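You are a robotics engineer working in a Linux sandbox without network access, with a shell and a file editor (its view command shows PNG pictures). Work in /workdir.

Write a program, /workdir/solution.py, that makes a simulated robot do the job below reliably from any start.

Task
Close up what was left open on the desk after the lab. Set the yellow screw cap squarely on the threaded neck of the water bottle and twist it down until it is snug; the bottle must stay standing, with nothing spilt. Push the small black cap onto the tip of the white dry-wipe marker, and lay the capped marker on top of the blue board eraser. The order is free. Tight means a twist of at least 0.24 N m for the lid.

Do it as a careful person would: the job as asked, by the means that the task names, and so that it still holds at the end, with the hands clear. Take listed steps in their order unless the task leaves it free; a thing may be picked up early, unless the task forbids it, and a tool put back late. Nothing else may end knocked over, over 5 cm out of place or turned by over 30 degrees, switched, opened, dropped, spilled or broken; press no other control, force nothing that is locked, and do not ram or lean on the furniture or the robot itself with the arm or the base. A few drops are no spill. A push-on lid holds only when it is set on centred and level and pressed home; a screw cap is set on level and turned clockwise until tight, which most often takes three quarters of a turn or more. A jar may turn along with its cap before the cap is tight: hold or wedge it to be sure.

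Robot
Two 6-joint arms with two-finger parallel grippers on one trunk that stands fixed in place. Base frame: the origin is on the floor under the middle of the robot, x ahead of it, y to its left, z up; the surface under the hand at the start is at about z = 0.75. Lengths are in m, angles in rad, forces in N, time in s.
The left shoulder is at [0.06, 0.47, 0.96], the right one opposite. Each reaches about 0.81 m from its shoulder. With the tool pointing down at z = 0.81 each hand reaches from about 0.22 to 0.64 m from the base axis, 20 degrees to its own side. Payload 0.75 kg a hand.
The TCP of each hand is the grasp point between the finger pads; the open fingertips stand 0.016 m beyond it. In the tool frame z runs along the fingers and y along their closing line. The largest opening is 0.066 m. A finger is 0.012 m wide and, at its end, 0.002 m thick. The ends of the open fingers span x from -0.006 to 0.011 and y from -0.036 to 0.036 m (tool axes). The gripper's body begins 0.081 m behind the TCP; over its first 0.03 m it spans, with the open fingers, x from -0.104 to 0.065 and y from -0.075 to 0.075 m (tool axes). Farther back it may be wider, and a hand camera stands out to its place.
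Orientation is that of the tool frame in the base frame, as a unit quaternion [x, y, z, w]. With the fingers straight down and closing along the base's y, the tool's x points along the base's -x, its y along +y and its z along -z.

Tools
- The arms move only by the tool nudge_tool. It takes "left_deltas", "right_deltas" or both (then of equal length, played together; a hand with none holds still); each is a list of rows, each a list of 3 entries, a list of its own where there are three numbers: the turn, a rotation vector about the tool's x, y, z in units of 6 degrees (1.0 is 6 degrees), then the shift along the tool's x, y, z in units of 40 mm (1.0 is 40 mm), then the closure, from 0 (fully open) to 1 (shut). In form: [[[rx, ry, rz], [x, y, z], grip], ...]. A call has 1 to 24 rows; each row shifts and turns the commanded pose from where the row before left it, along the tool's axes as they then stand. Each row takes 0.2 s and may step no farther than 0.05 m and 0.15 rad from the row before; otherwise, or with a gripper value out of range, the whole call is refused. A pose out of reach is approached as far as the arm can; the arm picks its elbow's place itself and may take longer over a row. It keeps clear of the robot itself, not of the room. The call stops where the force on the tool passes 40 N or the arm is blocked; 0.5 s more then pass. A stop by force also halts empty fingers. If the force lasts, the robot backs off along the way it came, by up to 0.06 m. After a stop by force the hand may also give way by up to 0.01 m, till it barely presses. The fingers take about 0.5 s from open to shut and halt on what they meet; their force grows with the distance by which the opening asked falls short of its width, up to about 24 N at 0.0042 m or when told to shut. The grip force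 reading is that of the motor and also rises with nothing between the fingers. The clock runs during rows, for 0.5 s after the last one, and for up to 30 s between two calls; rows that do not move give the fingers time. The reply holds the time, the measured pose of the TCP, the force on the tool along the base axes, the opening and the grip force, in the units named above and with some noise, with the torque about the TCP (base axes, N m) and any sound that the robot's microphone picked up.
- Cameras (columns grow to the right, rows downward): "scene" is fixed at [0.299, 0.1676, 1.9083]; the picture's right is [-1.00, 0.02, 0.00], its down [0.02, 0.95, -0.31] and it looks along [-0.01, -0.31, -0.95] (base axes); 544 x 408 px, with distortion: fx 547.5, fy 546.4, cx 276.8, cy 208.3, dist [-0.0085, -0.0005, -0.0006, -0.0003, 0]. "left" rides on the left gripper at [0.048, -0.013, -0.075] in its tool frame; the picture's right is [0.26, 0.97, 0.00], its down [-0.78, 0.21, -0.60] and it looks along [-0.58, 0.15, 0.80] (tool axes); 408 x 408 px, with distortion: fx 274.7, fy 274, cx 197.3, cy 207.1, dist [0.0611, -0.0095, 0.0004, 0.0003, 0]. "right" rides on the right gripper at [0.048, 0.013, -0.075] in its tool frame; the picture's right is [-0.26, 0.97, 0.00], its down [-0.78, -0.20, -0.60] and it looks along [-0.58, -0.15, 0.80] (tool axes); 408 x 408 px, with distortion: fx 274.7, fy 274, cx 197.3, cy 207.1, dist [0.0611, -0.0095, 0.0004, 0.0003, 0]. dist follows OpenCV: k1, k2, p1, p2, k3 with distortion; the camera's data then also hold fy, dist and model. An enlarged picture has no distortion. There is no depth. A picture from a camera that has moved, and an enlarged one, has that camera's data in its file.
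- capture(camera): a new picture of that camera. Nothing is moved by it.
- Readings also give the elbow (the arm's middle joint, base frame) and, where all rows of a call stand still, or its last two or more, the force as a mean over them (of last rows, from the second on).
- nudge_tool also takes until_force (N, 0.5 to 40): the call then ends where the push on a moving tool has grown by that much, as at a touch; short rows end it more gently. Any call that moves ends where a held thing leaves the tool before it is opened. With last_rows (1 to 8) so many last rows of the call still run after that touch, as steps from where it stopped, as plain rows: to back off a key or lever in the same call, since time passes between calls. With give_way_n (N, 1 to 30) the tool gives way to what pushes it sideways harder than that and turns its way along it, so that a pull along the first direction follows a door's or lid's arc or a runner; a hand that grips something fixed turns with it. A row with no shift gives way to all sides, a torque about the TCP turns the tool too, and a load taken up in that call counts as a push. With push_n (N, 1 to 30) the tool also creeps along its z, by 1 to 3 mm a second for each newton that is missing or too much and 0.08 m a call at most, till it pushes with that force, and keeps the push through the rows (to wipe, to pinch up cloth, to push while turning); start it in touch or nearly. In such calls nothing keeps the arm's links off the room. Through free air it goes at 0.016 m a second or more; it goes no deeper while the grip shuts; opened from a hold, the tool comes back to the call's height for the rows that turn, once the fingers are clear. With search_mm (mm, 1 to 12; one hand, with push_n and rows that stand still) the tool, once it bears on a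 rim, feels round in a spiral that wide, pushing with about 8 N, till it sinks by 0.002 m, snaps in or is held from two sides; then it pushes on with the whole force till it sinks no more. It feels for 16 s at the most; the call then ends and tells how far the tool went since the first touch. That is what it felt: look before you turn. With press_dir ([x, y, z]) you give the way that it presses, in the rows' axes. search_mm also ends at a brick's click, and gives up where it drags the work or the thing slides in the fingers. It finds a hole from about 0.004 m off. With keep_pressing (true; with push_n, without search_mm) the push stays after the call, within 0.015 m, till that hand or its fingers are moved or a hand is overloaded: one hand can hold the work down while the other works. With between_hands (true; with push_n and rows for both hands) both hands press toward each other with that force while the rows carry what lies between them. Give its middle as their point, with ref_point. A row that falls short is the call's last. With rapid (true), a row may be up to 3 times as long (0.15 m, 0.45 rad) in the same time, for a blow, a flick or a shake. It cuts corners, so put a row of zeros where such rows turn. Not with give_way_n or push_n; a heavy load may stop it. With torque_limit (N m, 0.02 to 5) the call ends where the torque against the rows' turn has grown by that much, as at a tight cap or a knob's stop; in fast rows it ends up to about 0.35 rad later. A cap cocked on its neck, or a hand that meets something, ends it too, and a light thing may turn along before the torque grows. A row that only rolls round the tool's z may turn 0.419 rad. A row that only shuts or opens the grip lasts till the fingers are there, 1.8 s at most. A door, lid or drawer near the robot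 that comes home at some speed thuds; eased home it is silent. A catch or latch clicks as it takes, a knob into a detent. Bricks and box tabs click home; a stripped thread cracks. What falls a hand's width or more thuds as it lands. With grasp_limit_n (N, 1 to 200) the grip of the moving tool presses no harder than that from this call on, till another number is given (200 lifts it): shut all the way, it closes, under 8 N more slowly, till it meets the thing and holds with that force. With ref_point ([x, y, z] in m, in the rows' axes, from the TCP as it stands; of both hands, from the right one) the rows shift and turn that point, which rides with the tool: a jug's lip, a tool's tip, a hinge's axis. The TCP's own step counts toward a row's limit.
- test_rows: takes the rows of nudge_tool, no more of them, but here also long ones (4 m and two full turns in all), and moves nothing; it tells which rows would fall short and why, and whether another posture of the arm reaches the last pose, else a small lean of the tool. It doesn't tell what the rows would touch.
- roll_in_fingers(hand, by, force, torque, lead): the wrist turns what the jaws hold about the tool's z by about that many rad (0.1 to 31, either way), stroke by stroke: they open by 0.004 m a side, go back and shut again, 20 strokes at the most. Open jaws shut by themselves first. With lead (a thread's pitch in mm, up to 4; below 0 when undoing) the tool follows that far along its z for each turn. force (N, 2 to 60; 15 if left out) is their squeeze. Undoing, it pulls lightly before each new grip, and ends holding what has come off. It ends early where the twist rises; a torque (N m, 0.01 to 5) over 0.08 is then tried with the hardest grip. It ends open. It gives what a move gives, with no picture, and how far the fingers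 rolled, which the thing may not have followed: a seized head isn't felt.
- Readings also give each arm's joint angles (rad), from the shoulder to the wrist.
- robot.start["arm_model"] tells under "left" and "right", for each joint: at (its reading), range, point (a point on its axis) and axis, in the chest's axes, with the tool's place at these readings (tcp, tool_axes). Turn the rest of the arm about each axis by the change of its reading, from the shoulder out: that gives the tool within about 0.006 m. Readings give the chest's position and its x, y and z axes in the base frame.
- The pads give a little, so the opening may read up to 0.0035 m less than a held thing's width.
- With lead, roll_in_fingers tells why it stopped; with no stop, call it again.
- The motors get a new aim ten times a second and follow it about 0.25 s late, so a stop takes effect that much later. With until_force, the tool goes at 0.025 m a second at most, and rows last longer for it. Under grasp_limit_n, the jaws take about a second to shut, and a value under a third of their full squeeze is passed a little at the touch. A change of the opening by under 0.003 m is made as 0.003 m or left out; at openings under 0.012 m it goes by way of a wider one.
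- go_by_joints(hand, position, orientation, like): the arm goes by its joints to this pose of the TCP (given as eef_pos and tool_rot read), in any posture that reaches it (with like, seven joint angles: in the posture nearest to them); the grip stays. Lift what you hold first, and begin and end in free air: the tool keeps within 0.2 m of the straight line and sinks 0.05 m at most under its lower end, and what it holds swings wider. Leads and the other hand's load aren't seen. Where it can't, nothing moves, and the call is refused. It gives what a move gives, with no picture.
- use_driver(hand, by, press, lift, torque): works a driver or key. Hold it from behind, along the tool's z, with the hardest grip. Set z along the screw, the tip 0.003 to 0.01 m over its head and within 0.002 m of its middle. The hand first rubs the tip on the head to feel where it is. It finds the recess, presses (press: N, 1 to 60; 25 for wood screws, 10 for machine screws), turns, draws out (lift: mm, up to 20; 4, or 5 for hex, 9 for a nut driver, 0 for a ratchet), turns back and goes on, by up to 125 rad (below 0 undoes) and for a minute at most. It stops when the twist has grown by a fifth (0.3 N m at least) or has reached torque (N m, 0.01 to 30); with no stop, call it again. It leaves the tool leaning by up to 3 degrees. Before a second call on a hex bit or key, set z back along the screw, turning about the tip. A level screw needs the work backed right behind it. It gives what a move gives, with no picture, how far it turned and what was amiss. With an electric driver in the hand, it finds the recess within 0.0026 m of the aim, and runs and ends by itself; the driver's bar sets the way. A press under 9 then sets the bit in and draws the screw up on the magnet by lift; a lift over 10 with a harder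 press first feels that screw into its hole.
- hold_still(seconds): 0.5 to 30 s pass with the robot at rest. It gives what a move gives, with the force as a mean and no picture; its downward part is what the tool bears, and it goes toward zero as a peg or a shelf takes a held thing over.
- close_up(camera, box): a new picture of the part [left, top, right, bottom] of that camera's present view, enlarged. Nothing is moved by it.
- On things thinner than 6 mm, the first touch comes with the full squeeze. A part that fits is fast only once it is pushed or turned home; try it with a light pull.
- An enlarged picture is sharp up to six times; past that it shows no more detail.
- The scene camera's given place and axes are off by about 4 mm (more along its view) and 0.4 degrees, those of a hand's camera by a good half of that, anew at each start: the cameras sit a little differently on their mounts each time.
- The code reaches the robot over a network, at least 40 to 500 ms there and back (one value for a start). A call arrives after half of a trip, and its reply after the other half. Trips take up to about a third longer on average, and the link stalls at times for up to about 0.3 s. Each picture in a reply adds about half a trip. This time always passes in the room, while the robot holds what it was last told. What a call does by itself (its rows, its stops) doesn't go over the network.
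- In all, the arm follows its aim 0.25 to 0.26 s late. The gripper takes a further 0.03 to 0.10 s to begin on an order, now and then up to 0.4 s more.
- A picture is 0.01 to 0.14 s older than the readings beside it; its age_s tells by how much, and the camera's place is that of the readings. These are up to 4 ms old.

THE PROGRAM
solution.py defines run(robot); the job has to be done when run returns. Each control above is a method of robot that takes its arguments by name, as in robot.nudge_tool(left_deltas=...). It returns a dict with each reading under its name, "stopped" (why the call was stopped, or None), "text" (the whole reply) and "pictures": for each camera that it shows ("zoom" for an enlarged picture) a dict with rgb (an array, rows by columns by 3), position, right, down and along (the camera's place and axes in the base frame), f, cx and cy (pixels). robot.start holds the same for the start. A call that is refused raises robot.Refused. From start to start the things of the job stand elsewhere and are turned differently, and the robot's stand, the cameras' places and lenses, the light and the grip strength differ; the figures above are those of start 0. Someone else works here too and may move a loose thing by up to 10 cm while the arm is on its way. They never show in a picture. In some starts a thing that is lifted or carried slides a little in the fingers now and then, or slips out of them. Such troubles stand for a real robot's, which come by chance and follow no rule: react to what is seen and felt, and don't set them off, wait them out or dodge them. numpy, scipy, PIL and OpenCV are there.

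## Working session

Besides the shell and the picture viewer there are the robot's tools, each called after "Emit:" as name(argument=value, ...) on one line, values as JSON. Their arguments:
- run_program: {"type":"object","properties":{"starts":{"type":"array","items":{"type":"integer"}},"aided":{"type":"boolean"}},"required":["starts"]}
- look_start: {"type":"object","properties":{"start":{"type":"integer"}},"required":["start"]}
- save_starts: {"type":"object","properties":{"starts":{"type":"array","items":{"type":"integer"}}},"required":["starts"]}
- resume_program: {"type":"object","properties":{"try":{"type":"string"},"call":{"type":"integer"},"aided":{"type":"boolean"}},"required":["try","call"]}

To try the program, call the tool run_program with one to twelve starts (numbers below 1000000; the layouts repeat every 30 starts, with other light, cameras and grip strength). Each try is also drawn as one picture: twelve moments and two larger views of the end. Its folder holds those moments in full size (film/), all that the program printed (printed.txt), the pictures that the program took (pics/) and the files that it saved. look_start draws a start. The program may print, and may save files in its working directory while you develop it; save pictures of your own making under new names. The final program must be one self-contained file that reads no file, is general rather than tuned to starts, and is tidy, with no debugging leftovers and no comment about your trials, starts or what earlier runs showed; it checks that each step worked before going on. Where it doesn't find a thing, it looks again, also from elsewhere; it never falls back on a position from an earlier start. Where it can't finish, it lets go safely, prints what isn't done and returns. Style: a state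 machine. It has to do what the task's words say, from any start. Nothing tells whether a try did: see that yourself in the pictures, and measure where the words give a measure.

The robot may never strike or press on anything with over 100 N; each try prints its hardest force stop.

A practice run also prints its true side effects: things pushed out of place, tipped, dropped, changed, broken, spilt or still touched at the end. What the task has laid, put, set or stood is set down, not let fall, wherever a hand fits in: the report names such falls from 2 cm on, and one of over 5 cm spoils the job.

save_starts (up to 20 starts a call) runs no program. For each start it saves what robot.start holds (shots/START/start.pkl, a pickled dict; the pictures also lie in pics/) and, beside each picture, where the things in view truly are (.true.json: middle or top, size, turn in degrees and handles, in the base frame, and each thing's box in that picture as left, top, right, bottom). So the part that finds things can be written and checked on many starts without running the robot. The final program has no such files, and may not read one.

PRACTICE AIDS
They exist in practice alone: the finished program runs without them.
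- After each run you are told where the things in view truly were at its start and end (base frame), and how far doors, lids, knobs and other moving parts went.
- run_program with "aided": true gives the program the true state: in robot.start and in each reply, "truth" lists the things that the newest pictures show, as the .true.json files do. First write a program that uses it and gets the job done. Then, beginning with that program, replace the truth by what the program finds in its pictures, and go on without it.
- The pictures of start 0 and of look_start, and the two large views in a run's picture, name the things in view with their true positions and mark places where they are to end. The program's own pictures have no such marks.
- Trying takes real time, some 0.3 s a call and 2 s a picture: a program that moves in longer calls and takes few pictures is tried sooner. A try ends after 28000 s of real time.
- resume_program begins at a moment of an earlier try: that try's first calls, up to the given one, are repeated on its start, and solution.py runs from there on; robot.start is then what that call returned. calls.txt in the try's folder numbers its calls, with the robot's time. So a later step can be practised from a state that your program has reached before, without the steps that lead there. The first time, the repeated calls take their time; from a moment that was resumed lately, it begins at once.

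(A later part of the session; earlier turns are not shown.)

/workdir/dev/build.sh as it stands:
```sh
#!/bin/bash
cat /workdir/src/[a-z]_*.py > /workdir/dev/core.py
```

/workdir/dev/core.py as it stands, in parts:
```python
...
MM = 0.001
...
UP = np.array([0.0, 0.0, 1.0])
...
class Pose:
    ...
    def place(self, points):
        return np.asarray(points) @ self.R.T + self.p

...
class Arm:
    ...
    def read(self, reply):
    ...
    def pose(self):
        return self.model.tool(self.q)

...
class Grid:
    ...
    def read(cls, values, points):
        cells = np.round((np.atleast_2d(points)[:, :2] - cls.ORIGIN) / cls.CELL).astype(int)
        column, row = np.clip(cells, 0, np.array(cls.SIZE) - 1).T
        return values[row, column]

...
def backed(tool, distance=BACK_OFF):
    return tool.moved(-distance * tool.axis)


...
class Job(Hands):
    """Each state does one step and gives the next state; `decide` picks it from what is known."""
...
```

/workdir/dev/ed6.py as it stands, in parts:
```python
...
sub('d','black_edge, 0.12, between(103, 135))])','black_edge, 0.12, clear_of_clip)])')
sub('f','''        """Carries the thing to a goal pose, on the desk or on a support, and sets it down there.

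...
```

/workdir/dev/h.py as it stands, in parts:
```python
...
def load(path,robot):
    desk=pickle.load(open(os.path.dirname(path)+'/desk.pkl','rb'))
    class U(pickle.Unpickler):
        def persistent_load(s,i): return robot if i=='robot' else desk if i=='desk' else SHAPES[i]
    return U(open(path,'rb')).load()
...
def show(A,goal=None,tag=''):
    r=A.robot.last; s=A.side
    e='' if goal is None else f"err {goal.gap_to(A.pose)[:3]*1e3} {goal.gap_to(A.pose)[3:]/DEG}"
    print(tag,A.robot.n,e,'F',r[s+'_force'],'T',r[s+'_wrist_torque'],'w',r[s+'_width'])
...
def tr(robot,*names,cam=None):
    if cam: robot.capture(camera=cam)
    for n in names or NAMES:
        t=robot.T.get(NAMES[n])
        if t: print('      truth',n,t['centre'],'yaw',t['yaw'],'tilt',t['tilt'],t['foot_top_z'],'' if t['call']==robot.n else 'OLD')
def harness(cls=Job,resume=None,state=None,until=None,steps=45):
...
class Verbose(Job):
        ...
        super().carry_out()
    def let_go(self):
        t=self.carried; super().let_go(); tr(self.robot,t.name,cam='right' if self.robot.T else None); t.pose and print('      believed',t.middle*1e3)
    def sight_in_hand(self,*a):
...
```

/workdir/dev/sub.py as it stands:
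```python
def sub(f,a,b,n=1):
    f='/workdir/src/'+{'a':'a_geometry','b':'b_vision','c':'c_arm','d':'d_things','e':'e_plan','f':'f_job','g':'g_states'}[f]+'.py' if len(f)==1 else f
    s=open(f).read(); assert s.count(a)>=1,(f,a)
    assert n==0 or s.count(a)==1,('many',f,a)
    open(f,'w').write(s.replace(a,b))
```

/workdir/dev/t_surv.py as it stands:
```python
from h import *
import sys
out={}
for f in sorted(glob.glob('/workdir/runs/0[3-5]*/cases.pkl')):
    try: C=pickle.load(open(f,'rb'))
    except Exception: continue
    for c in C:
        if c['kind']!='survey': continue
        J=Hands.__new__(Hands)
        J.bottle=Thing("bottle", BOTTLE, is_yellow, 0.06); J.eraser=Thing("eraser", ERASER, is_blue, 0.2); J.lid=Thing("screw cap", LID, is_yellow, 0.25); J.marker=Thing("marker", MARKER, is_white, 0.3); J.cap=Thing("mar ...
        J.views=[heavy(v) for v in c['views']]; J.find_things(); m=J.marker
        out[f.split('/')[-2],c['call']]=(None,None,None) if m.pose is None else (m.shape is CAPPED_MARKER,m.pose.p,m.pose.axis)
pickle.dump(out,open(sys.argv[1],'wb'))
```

```bash
cd /workdir/dev && python - <<'E'
s=open('ed6.py').read()
s=s[:s.index("sub('f','''        \"\"\"Carries the thing")]
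s+='''
sub('f',"""        \\"\\"\\"Carries the thing to a goal pose, on the desk or on a support, and sets it down there.

        A support gives, so it is barely pressed; else the fingertips would rest on it and drag it as they open.
        \\"\\"\\"
""","""        \\"\\"\\"Carries the thing to a goal pose and sets it down: firmly on the desk, lightly on a support.\\"\\"\\"
""")
sub('f',"""    def let_go(self):
        \\"\\"\\"Opens the fingers and draws them back.\\"\\"\\"
        arm, shape = self.right, self.carried.shape
        self.carried, arm.weight = None, 0.0
""","""    def let_go(self, gently=False):
        \\"\\"\\"Opens the fingers and draws them back; gently, they rise before they open wide and so drag nothing.\\"\\"\\"
        arm, shape = self.right, self.carried.shape
        self.carried, arm.weight = None, 0.0
        if gently:
            arm.grip(arm.opening + 6 * MM)
            arm.move(backed(arm.pose, 4 * MM))
""")
sub('f',"""goal.p), goal.R)
        self.let_go()
""","""goal.p), goal.R)
        self.let_go(gently=support is not None)
""")
'''
open('ed6.py','w').write(s)
E
python ed6.py && cd .. && bash dev/build.sh && diff -r src_bak_053 src; cd dev; python t_surv.py /tmp/surv_new.pkl; python - <<'E'
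import pickle,numpy as np
a,b=(pickle.load(open(f'/tmp/surv_{k}.pkl','rb')) for k in('old','new'))
print(len(a),'surveys;',sum(bool(v[0]) for v in a.values()),'capped')
for k in a:
    x,y=a[k],b[k]
    if x[0]!=y[0] or (x[0] is not None and (np.linalg.norm(x[1]-y[1])>0.001 or x[2]@y[2]<0.9995)): print(k,x,y)
E
sed -i 's/    def let_go(self):\n        t=self.carried; super().let_go()/XX/' h.py; python - <<'E'
s=open('/workdir/dev/h.py').read()
s=s.replace("    def let_go(self):\n        t=self.carried; super().let_go();","    def let_go(self,**k):\n        t=self.carried; super().let_go(**k);")
open('/workdir/dev/h.py','w').write(s)
E
cat > ../solution.py <<'E'
import sys; sys.path.insert(0,'/workdir/dev')
from h import *
class V(Verbose):
    def let_go(self,gently=False):
        if gently:
            print('   BEFORE OPEN believed marker z %.1f'%((self.right.pose@self.held).place(UP*0.06)[2]*1e3)); tr(self.robot,'marker','eraser',cam='right'); show(self.right,self.right.pose)
            g0,m0=self.right.grip,self.right.move; p=self.right.pose
            def grip(*a): g0(*a); show(self.right,p,'   grip'); tr(self.robot,'marker','eraser',cam='right')
            def move(*a): m0(*a); show(self.right,p,'   move'); tr(self.robot,'marker','eraser',cam='right')
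            self.right.grip,self.right.move=grip,move
            try: Job.let_go(self,True)
            finally: del self.right.grip,self.right.move
        else: super().let_go()
    def lay_on_eraser(self):
        super().lay_on_eraser(); return None
run=harness(V,steps=90)
E
```

```text
diff -r src_bak_053/d_things.py src/d_things.py
20a21,26
> def clear_of_clip(points, eye):
>     """The outline of the cap on the marker; seen from the side only its top, for the clip may widen its flanks."""
>     from_above = eye[2] - CAP_SEAT > 2 * np.linalg.norm(eye[:2])
>     return points[:, 2] > CAP_SEAT + (3 if from_above else 33.5) * MM
> 
> 
75c81
<                       BARREL + NOSE[:1] + [Outline(CAP_BODY + CAP_SEAT * UP, black_edge, 0.12, between(103, 135))])
---
>                       BARREL + NOSE[:1] + [Outline(CAP_BODY + CAP_SEAT * UP, black_edge, 0.12, clear_of_clip)])
diff -r src_bak_053/f_job.py src/f_job.py
268,269c268,269
<     def let_go(self):
<         """Opens the fingers and draws them back."""
---
>     def let_go(self, gently=False):
>         """Opens the fingers and draws them back; gently, they rise before they open wide and so drag nothing."""
271a272,274
>         if gently:
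>             arm.grip(arm.opening + 6 * MM)
>             arm.move(backed(arm.pose, 4 * MM))
276c279
<         """Carries the thing to a goal pose, on the desk or on a support, and sets it down there."""
---
>         """Carries the thing to a goal pose and sets it down: firmly on the desk, lightly on a support."""
290a294
>         lowest = tool.p[2] - (2 if support is None else 0.3) * MM
292,293c296,297
<             if arm.pose.p[2] > tool.p[2] - MM:
<                 arm.dip(arm.pose.p[2] - tool.p[2] + 2 * MM)
---
>             if arm.pose.p[2] > lowest + MM:
>                 arm.dip(arm.pose.p[2] - lowest)
296c300
<         self.let_go()
---
>         self.let_go(gently=support is not None)
35 surveys; 14 capped
```

Emit:
run_program(starts=[615,728,833,722], aided=true)

```text
start 615: the program ran to its end; ended at 259 s after 223 calls; force stops 0; side effects: none; picture: runs/056_start615/film.png
truly, at the start (base frame, m): dry-wipe marker middle [0.541, -0.073, 0.758], turned -45.0 degrees; board eraser middle [0.432, -0.214, 0.764], turned 18.0 degrees; water bottle middle [0.311, -0.337, 0.856], turned -135.0 degrees; microphone mute key middle [0.264, -0.539, 0.925], slid to -0.0 (shut 0.0, open 0.002); microphone head middle [0.264, -0.539, 0.87], turned to -0.0 degrees (shut 0.0, open 35.0); monitor screen middle [0.565, -0.657, 1.033], turned to -0.0 degrees (shut 0.0, open 15.0); kit leaflet middle [0.386, -0.442, 0.751], its own corners [[0.296, -0.453, 0.75], [0.366, -0.531, 0.751], [0.476, -0.432, 0.75], [0.406, -0.354, 0.75]], 100% lying open; lid middle [0.241, -0.311, 0.756], turned -45.0 degrees; phone home key middle [0.504, -0.433, 0.761], slid to -0.0 (shut 0.0, open 0.002); desk microphone middle [0.264, -0.539,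 0.8], turned -45.0 degrees; microphone cord middle [0.398, -0.617, 0.781]; pen middle [0.534, -0.488, 0.765], turned -42.0 degrees; mobile phone middle [0.55, -0.479, 0.755], turned -45.0 degrees
truly, at the end (base frame, m): dry-wipe marker middle [0.439, -0.208, 0.787], turned -71.0 degrees; board eraser middle [0.433, -0.217, 0.764], turned 19.0 degrees; water bottle middle [0.311, -0.337, 0.856], turned -135.0 degrees; marker cap middle [0.492, -0.192, 0.787], turned -71.0 degrees; top left desk drawer middle [0.503, -0.165, 0.614], slid to 0.0 (shut 0.0, open 0.4); lid middle [0.241, -0.311, 0.756], turned -45.0 degrees; kit leaflet middle [0.386, -0.442, 0.751], its own corners [[0.296, -0.453, 0.75], [0.366, -0.531, 0.751], [0.476, -0.432, 0.75], [0.406, -0.354, 0.75]], 100% lying open; pen middle [0.534, -0.488, 0.765], turned -42.0 degrees; mobile phone middle [0.55, -0.479, 0.755], turned -45.0 degrees; sticky note leaf middle [0.719, -0.449, 0.839], its own corners [[0.729, -0.409, 0.817], [0.678, -0.46, 0.817], [0.702, -0.484, 0.866], [0.753, -0.433, 0.866]], 61% lying open; microphone head middle [0.264, -0.539, 0.87], turned to -0.0 degrees (shut 0.0, open 35.0); sticky note middle [0.728, -0.459, 0.866], turned -45.0 degrees; desk microphone middle [0.264, -0.539, 0.8], turned -45.0 degrees; middle left desk drawer middle [0.503, -0.165, 0.465], slid to 0.0 (shut 0.0, open 0.4); microphone mute key middle [0.264, -0.539, 0.925], slid to -0.0 (shut 0.0, open 0.002); open bead bag middle [0.825, -0.328, 0.759]
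truly, parts that move: microphone mute key slides from 0 (shut) to 2 (open) mm: -0 at the start, -0 to -0 on the way, -0 at the end; microphone head turns from 0 (shut) to 35 (open) degrees: -0 at the start, -0 to -0 on the way, -0 at the end; monitor screen turns from 0 (shut) to 15 (open) degrees: -0 at the start, -0 to -0 on the way, -0 at the end; phone home key slides from 0 (shut) to 2 (open) mm: -0 at the start, -0 to -0 on the way, -0 at the end; top left desk drawer slides from 0 (shut) to 400 (open) mm: 0 at the start, 0 to 0 on the way, 0 at the end; blue car rear right wheel turns from 0 (shut) to 360 (open) degrees: 2.1 at the start, 2.1 to 2.1 on the way, 2.1 at the end; middle left desk drawer slides from 0 (shut) to 400 (open) mm: 0 at the start, 0 to 0 on the way, 0 at the end

start 728: the program ran to its end; ended at 312 s after 238 calls; force stops 0; side effects: none; picture: runs/056_start728/film.png
truly, at the start (base frame, m): dry-wipe marker middle [0.541, -0.073, 0.758], turned -45.0 degrees; board eraser middle [0.457, -0.197, 0.764], turned -58.0 degrees; water bottle middle [0.301, -0.366, 0.856], turned 139.0 degrees; microphone mute key middle [0.264, -0.54, 0.925], slid to -0.0 (shut 0.0, open 0.002); microphone head middle [0.264, -0.54, 0.87], turned to -0.0 degrees (shut 0.0, open 35.0); lid middle [0.24, -0.311, 0.756], turned -45.0 degrees; desk microphone middle [0.264, -0.54, 0.8], turned -45.0 degrees; kit leaflet middle [0.386, -0.443, 0.751], its own corners [[0.296, -0.453, 0.75], [0.366, -0.531, 0.751], [0.476, -0.432, 0.75], [0.406, -0.354, 0.75]], 100% lying open; monitor screen middle [0.565, -0.657, 1.033], turned to -0.0 degrees (shut 0.0, open 15.0); phone home key middle [0.503, -0.433, 0.761], slid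 to -0.0 (shut 0.0, open 0.002); microphone cord middle [0.398, -0.617, 0.781]; blue car rear right wheel middle [0.185, -0.628, 0.756], turned to 2.1 degrees (shut 0.0, open 360.0); marker cap middle [0.383, -0.128, 0.767], turned -45.0 degrees; white bottle cap middle [0.301, -0.654, 0.76], turned -45.0 degrees; pen middle [0.534, -0.489, 0.765], turned -42.0 degrees; blue toy car middle [0.172, -0.649, 0.762], turned -146.0 degrees
truly, at the end (base frame, m): dry-wipe marker middle [0.359, -0.204, 0.787], turned 36.0 degrees; board eraser middle [0.366, -0.211, 0.764], turned -55.0 degrees; water bottle middle [0.301, -0.366, 0.856], turned 139.0 degrees; marker cap middle [0.326, -0.16, 0.787], turned -144.0 degrees; lid middle [0.24, -0.311, 0.756], turned -45.0 degrees; top left desk drawer middle [0.503, -0.165, 0.614], slid to 0.0 (shut 0.0, open 0.4); kit leaflet middle [0.386, -0.443, 0.751], its own corners [[0.296, -0.453, 0.75], [0.366, -0.531, 0.751], [0.476, -0.432, 0.75], [0.406, -0.354, 0.75]], 100% lying open; phone home key middle [0.503, -0.433, 0.761], slid to -0.0 (shut 0.0, open 0.002); pen middle [0.534, -0.489, 0.765], turned -42.0 degrees; microphone head middle [0.264, -0.54, 0.87], turned to -0.0 degrees (shut 0.0, open 35.0); mobile phone middle [0.55, -0.479, 0.755], turned -45.0 degrees; desk microphone middle [0.264, -0.54, 0.8], turned -45.0 degrees; middle left desk drawer middle [0.503, -0.165, 0.465], slid to 0.0 (shut 0.0, open 0.4); white bead middle [0.667, -0.425, 0.753], turned -165.0 degrees; white bead middle [0.689, -0.439, 0.753], turned 155.0 degrees; microphone cord middle [0.398, -0.617, 0.781]
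truly, parts that move: microphone mute key slides from 0 (shut) to 2 (open) mm: -0 at the start, -0 to -0 on the way, -0 at the end; microphone head turns from 0 (shut) to 35 (open) degrees: -0 at the start, -0 to -0 on the way, -0 at the end; monitor screen turns from 0 (shut) to 15 (open) degrees: -0 at the start, -0 to -0 on the way, -0 at the end; phone home key slides from 0 (shut) to 2 (open) mm: -0 at the start, -0 to -0 on the way, -0 at the end; blue car rear right wheel turns from 0 (shut) to 360 (open) degrees: 2.1 at the start, 2.1 to 2.1 on the way, 2.1 at the end; top left desk drawer slides from 0 (shut) to 400 (open) mm: 0 at the start, 0 to 0 on the way, 0 at the end; middle left desk drawer slides from 0 (shut) to 400 (open) mm: 0 at the start, 0 to 0 on the way, 0 at the end

start 833: the program ran to its end; ended at 230 s after 203 calls; force stops 0; side effects: none; picture: runs/056_start833/film.png
truly, at the start (base frame, m): dry-wipe marker middle [0.541, -0.073, 0.758], turned -45.0 degrees; board eraser middle [0.394, -0.213, 0.764], turned -119.0 degrees; water bottle middle [0.315, -0.329, 0.856], turned 133.0 degrees; monitor screen middle [0.565, -0.657, 1.033], turned to -0.0 degrees (shut 0.0, open 15.0); kit leaflet middle [0.386, -0.443, 0.751], its own corners [[0.296, -0.453, 0.75], [0.366, -0.531, 0.751], [0.476, -0.432, 0.75], [0.406, -0.354, 0.75]], 100% lying open; phone home key middle [0.503, -0.433, 0.761], slid to -0.0 (shut 0.0, open 0.002); desk microphone middle [0.264, -0.54, 0.8], turned -45.0 degrees; microphone cord middle [0.398, -0.617, 0.781]; pen middle [0.534, -0.489, 0.765], turned -42.0 degrees; lid middle [0.24, -0.311, 0.756], turned -45.0 degrees; mobile phone middle [0.55, -0.479, 0.755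], turned -45.0 degrees; white bottle cap middle [0.301, -0.654, 0.76], turned -45.0 degrees; paper scrap middle [0.38, -0.663, 0.751], its own corners [[0.349, -0.644, 0.751], [0.374, -0.698, 0.751], [0.41, -0.681, 0.751], [0.385, -0.627, 0.75]], 100% lying open; sticky note middle [0.728, -0.459, 0.866], turned -45.0 degrees; white bead middle [0.622, -0.43, 0.753], turned 115.0 degrees; sticky note leaf middle [0.718, -0.45, 0.839], its own corners [[0.729, -0.409, 0.817], [0.678, -0.46, 0.817], [0.702, -0.484, 0.866], [0.753, -0.433, 0.866]], 61% lying open
truly, at the end (base frame, m): dry-wipe marker middle [0.397, -0.204, 0.787], turned 151.0 degrees; board eraser middle [0.394, -0.213, 0.764], turned -119.0 degrees; water bottle middle [0.315, -0.329, 0.856], turned 133.0 degrees; marker cap middle [0.423, -0.155, 0.788], turned 151.0 degrees; lid middle [0.24, -0.311, 0.756], turned -45.0 degrees; top left desk drawer middle [0.503, -0.165, 0.614], slid to 0.0 (shut 0.0, open 0.4); kit leaflet middle [0.386, -0.443, 0.751], its own corners [[0.296, -0.453, 0.75], [0.366, -0.531, 0.751], [0.476, -0.432, 0.75], [0.406, -0.354, 0.75]], 100% lying open; middle left desk drawer middle [0.503, -0.165, 0.465], slid to 0.0 (shut 0.0, open 0.4); microphone head middle [0.264, -0.54, 0.87], turned to -0.0 degrees (shut 0.0, open 35.0); desk microphone middle [0.264, -0.54, 0.8], turned -45.0 degrees; open bead bag middle [0.825, -0.328, 0.759]
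truly, parts that move: monitor screen turns from 0 (shut) to 15 (open) degrees: -0 at the start, -0 to -0 on the way, -0 at the end; phone home key slides from 0 (shut) to 2 (open) mm: -0 at the start, -0 to -0 on the way, -0 at the end; microphone mute key slides from 0 (shut) to 2 (open) mm: -0 at the start, -0 to -0 on the way, -0 at the end; microphone head turns from 0 (shut) to 35 (open) degrees: -0 at the start, -0 to -0 on the way, -0 at the end; top left desk drawer slides from 0 (shut) to 400 (open) mm: 0 at the start, 0 to 0 on the way, 0 at the end; blue car rear right wheel turns from 0 (shut) to 360 (open) degrees: 2.1 at the start, 2.1 to 2.1 on the way, 2.1 at the end; middle left desk drawer slides from 0 (shut) to 400 (open) mm: 0 at the start, 0 to 0 on the way, 0 at the end

start 722: the program ran to its end; ended at 258 s after 193 calls; force stops 0; side effects: none; picture: runs/056_start722/film.png
truly, at the start (base frame, m): dry-wipe marker middle [0.541, -0.073, 0.758], turned -45.0 degrees; board eraser middle [0.463, -0.254, 0.764], turned -98.0 degrees; water bottle middle [0.318, -0.365, 0.856], turned 115.0 degrees; microphone mute key middle [0.264, -0.539, 0.925], slid to -0.0 (shut 0.0, open 0.002); microphone head middle [0.264, -0.539, 0.87], turned to -0.0 degrees (shut 0.0, open 35.0); lid middle [0.241, -0.311, 0.756], turned -45.0 degrees
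truly, at the end (base frame, m): dry-wipe marker middle [0.464, -0.246, 0.788], turned -4.0 degrees; board eraser middle [0.463, -0.254, 0.764], turned -98.0 degrees; water bottle middle [0.318, -0.365, 0.856], turned 115.0 degrees; marker cap middle [0.471, -0.191, 0.789], turned 82.0 degrees; top left desk drawer middle [0.503, -0.165, 0.614], slid to 0.0 (shut 0.0, open 0.4); kit leaflet middle [0.386, -0.442, 0.751], its own corners [[0.296, -0.453, 0.75], [0.366, -0.531, 0.751], [0.476, -0.432, 0.75], [0.406, -0.354, 0.75]], 100% lying open; lid middle [0.241, -0.311, 0.756], turned -45.0 degrees; white bead middle [0.622, -0.43, 0.753], turned 115.0 degrees; pen middle [0.534, -0.488, 0.765], turned -42.0 degrees; mobile phone middle [0.55, -0.479, 0.755], turned -45.0 degrees; sticky note leaf middle [0.719, -0.449, 0.839], its own corners [[0.729, -0.409, 0.817], [0.678, -0.46, 0.817], [0.702, -0.484, 0.866], [0.753, -0.433, 0.866]], 61% lying open; sticky note middle [0.728, -0.459, 0.866], turned -45.0 degrees; open bead bag middle [0.825, -0.328, 0.759]; middle left desk drawer middle [0.503, -0.165, 0.465], slid to 0.0 (shut 0.0, open 0.4); microphone head middle [0.264, -0.539, 0.87], turned to -0.0 degrees (shut 0.0, open 35.0); desk microphone middle [0.264, -0.539, 0.8], turned -45.0 degrees
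truly, parts that move: microphone mute key slides from 0 (shut) to 2 (open) mm: -0 at the start, -0 to -0 on the way, -0 at the end; microphone head turns from 0 (shut) to 35 (open) degrees: -0 at the start, -0 to -0 on the way, -0 at the end; monitor screen turns from 0 (shut) to 15 (open) degrees: -0 at the start, -0 to -0 on the way, -0 at the end; phone home key slides from 0 (shut) to 2 (open) mm: -0 at the start, -0 to -0 on the way, -0 at the end; top right desk drawer slides from 0 (shut) to 400 (open) mm: 0 at the start, 0 to 0 on the way, 0 at the end; top left desk drawer slides from 0 (shut) to 400 (open) mm: 0 at the start, 0 to 0 on the way, 0 at the end; blue car rear right wheel turns from 0 (shut) to 360 (open) degrees: 2.1 at the start, 2.1 to 2.1 on the way, 2.1 at the end; middle left desk drawer slides from 0 (shut) to 400 (open) mm: 0 at the start, 0 to 0 on the way, 0 at the end
```

```bash
cd /workdir && cp dev/final_053.py solution.py; for d in $(ls -d runs/056_*); do echo $d; sed -n '/BEFORE OPEN/,$p' $d/out.txt | grep -v 'look\|fit' | cut -c1-120 | sed 's/ F \[.*//; s/ \[0.7[0-9]*, 0.[78][0-9]*\] *$//' | head -20; grep -E '^[a-z_]+: ' $d/out.txt; done
```

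```text
runs/056_start615
   BEFORE OPEN believed marker z 786.9
      truth marker [0.44, -0.21, 0.787] yaw -71.0 tilt 90
      truth eraser [0.432, -0.214, 0.764] yaw 18.0 tilt 0
 213 err [0. 0. 0.] [0. 0. 0.]
   grip 214 err [-0.44 -0.06 -0.21] [-0.02  0.05  0.01]
      truth marker [0.439, -0.208, 0.787] yaw -71.0 tilt 90
      truth eraser [0.433, -0.217, 0.764] yaw 19.0 tilt 0
   move 216 err [-0.82  0.    5.34] [ 0.02 -0.    0.03]
      truth marker [0.439, -0.208, 0.787] yaw -71.0 tilt 90
      truth eraser [0.433, -0.217, 0.764] yaw 19.0 tilt 0
   grip 218 err [-0.69 -0.66  6.  ] [-0.17 -0.02  0.07]
      truth marker [0.439, -0.208, 0.787] yaw -71.0 tilt 90
      truth eraser [0.433, -0.217, 0.764] yaw 19.0 tilt 0
   move 220 err [-1.33 -0.79 45.9 ] [-0.17  0.17  0.12]
      truth marker [0.439, -0.208, 0.787] yaw -71.0 tilt 90
      truth eraser [0.433, -0.217, 0.764] yaw 19.0 tilt 0
== end call 223 t 257.9 real 392
runs/056_start722
   BEFORE OPEN believed marker z 789.5
      truth marker [0.464, -0.246, 0.789] yaw -5.0 tilt 88
      truth eraser [0.463, -0.254, 0.764] yaw -98.0 tilt 0
 183 err [0. 0. 0.] [0. 0. 0.]
   grip 184 err [-0.33 -0.4  -1.49] [-0.13  0.15  0.01]
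      truth marker [0.464, -0.246, 0.788] yaw -4.0 tilt 88
      truth eraser [0.463, -0.254, 0.764] yaw -98.0 tilt 0
   move 186 err [2.1  2.4  4.51] [-0.2   0.18 -0.17]
      truth marker [0.464, -0.246, 0.788] yaw -4.0 tilt 88
      truth eraser [0.463, -0.254, 0.764] yaw -98.0 tilt 0
   grip 188 err [2.06 3.22 4.41] [-0.08  0.32  0.25]
      truth marker [0.464, -0.246, 0.788] yaw -4.0 tilt 88
      truth eraser [0.463, -0.254, 0.764] yaw -98.0 tilt 0
   move 190 err [ 5.29 26.18 38.1 ] [0.33 0.49 0.12]
      truth marker [0.464, -0.246, 0.788] yaw -4.0 tilt 88
      truth eraser [0.463, -0.254, 0.764] yaw -98.0 tilt 0
== end call 193 t 256.2 real 384
runs/056_start728
   BEFORE OPEN believed marker z 788.3
      truth marker [0.36, -0.204, 0.787] yaw 35.0 tilt 90
      truth eraser [0.366, -0.211, 0.764] yaw -55.0 tilt 0
 228 err [0. 0. 0.] [0. 0. 0.]
   grip 229 err [-0.64 -0.63 -1.9 ] [-0.19  0.19 -0.08]
      truth marker [0.359, -0.204, 0.787] yaw 36.0 tilt 90
      truth eraser [0.366, -0.211, 0.764] yaw -55.0 tilt 0
   move 231 err [0.01 1.88 3.58] [-0.13  0.08 -0.23]
      truth marker [0.359, -0.204, 0.787] yaw 36.0 tilt 90
      truth eraser [0.366, -0.211, 0.764] yaw -55.0 tilt 0
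   grip 233 err [-0.02  2.85  4.49] [ 0.03 -0.02 -0.15]
      truth marker [0.359, -0.204, 0.787] yaw 36.0 tilt 90
      truth eraser [0.366, -0.211, 0.764] yaw -55.0 tilt 0
   move 235 err [-11.81  23.19  39.27] [ 0.11 -0.37 -0.45]
      truth marker [0.359, -0.204, 0.787] yaw 36.0 tilt 90
      truth eraser [0.366, -0.211, 0.764] yaw -55.0 tilt 0
== end call 238 t 310.7 real 449
set_cap_on: the eraser has been moved
runs/056_start833
   BEFORE OPEN believed marker z 787.8
      truth marker [0.398, -0.204, 0.787] yaw 151.0 tilt 90
      truth eraser [0.394, -0.213, 0.764] yaw -119.0 tilt 0
 193 err [0. 0. 0.] [0. 0. 0.]
   grip 194 err [-0.67 -0.61 -2.28] [-0.28  0.28 -0.01]
      truth marker [0.397, -0.204, 0.787] yaw 151.0 tilt 90
      truth eraser [0.394, -0.213, 0.764] yaw -119.0 tilt 0
   move 196 err [0.16 0.48 0.3 ] [-0.38  0.37 -0.09]
      truth marker [0.397, -0.204, 0.787] yaw 151.0 tilt 90
      truth eraser [0.394, -0.213, 0.764] yaw -119.0 tilt 0
   grip 198 err [0.31 0.47 0.31] [-0.37  0.35 -0.1 ]
      truth marker [0.397, -0.204, 0.787] yaw 151.0 tilt 90
      truth eraser [0.394, -0.213, 0.764] yaw -119.0 tilt 0
   move 200 err [13.82 20.4  31.16] [-0.67  0.12 -0.35]
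      truth marker [0.397, -0.204, 0.787] yaw 151.0 tilt 90
      truth eraser [0.394, -0.213, 0.764] yaw -119.0 tilt 0
== end call 203 t 229.0 real 346
```

```bash
cd /workdir; ls; ls dev | head -100; python dev/lint.py
```

```text
dev
pics
runs
shots
solution.py
src
src_bak_034
src_bak_046
src_bak_050
src_bak_053
start0
D.npy
__pycache__
build.sh
core.py
crowd.py
devsol.sh
dims.py
drop.py
ed1.py
ed2.py
ed3.py
ed4.py
ed5.py
ed6.py
ends.py
ends_044.png
ends_050.png
ends_051.png
ends_053.png
erase0.txt
extract.py
fake.py
final.sh
final_030.py
final_035.py
final_037.py
final_037_check.py
final_044.py
final_050.py
final_053.py
fing0.py
fing1.py
fing2.py
fit0.py
fr.py
fr2.py
got.pkl
grip0.py
h.py
kin.py
lay.py
lg.py
lib.py
lint.py
look.py
m0.png
m12.png
m18.png
m24.png
m6.png
mc_new.txt
mont.py
o.png
o1.png
o1.txt
o2.png
ortho0.py
ov.py
plot.py
pm.py
probe.py
reg0.py
reg1.py
replay.py
show.py
sm.py
sol_drop.py
sub.py
t_21.py
t_731.py
t_731b.py
t_731c.py
t_833.py
t_b.py
t_bot.py
t_c.py
t_cap.py
t_capfit.py
t_cl.py
t_clip.py
t_clip2.py
t_clip3.py
t_cmd.py
t_cov.py
t_d.py
t_det.py
t_dim.py
t_dips.py
t_e.py
t_e2.py
t_er.py
t_erase.py
t_eshift.py
t_f.py
t_fit.py
t_flank.py
t_fr.py
t_g.py
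t_h.py
t_h2.py
once: ['__matmul__', 'data']
never read: ['data']
beside_clip {'eye'}
is_yellow {'wood'}
is_blue {'wood'}
```

```bash
cd /workdir; cat dev/final.sh; bash dev/final.sh; awk 'length>120' solution.py | wc -l; wc -l solution.py; diff dev/final_053.py solution.py; cp solution.py dev/final_057.py; rm -rf src_bak_057; cp -r src src_bak_057; python -c "import ast;ast.parse(open('solution.py').read())"
```

```text
#!/bin/bash
bash /workdir/dev/build.sh; (cat /workdir/src/header.txt; echo; cat /workdir/dev/core.py) > /workdir/solution.py
0
2447 solution.py
923a924,929
> def clear_of_clip(points, eye):
>     """The outline of the cap on the marker; seen from the side only its top, for the clip may widen its flanks."""
>     from_above = eye[2] - CAP_SEAT > 2 * np.linalg.norm(eye[:2])
>     return points[:, 2] > CAP_SEAT + (3 if from_above else 33.5) * MM
> 
> 
978c984
<                       BARREL + NOSE[:1] + [Outline(CAP_BODY + CAP_SEAT * UP, black_edge, 0.12, between(103, 135))])
---
>                       BARREL + NOSE[:1] + [Outline(CAP_BODY + CAP_SEAT * UP, black_edge, 0.12, clear_of_clip)])
1819,1820c1825,1826
<     def let_go(self):
<         """Opens the fingers and draws them back."""
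---
>     def let_go(self, gently=False):
>         """Opens the fingers and draws them back; gently, they rise before they open wide and so drag nothing."""
1822a1829,1831
>         if gently:
>             arm.grip(arm.opening + 6 * MM)
>             arm.move(backed(arm.pose, 4 * MM))
1827c1836
<         """Carries the thing to a goal pose, on the desk or on a support, and sets it down there."""
---
>         """Carries the thing to a goal pose and sets it down: firmly on the desk, lightly on a support."""
1841a1851
>         lowest = tool.p[2] - (2 if support is None else 0.3) * MM
1843,1844c1853,1854
<             if arm.pose.p[2] > tool.p[2] - MM:
<                 arm.dip(arm.pose.p[2] - tool.p[2] + 2 * MM)
---
>             if arm.pose.p[2] > lowest + MM:
>                 arm.dip(arm.pose.p[2] - lowest)
1847c1857
<         self.let_go()
---
>         self.let_go(gently=support is not None)
```

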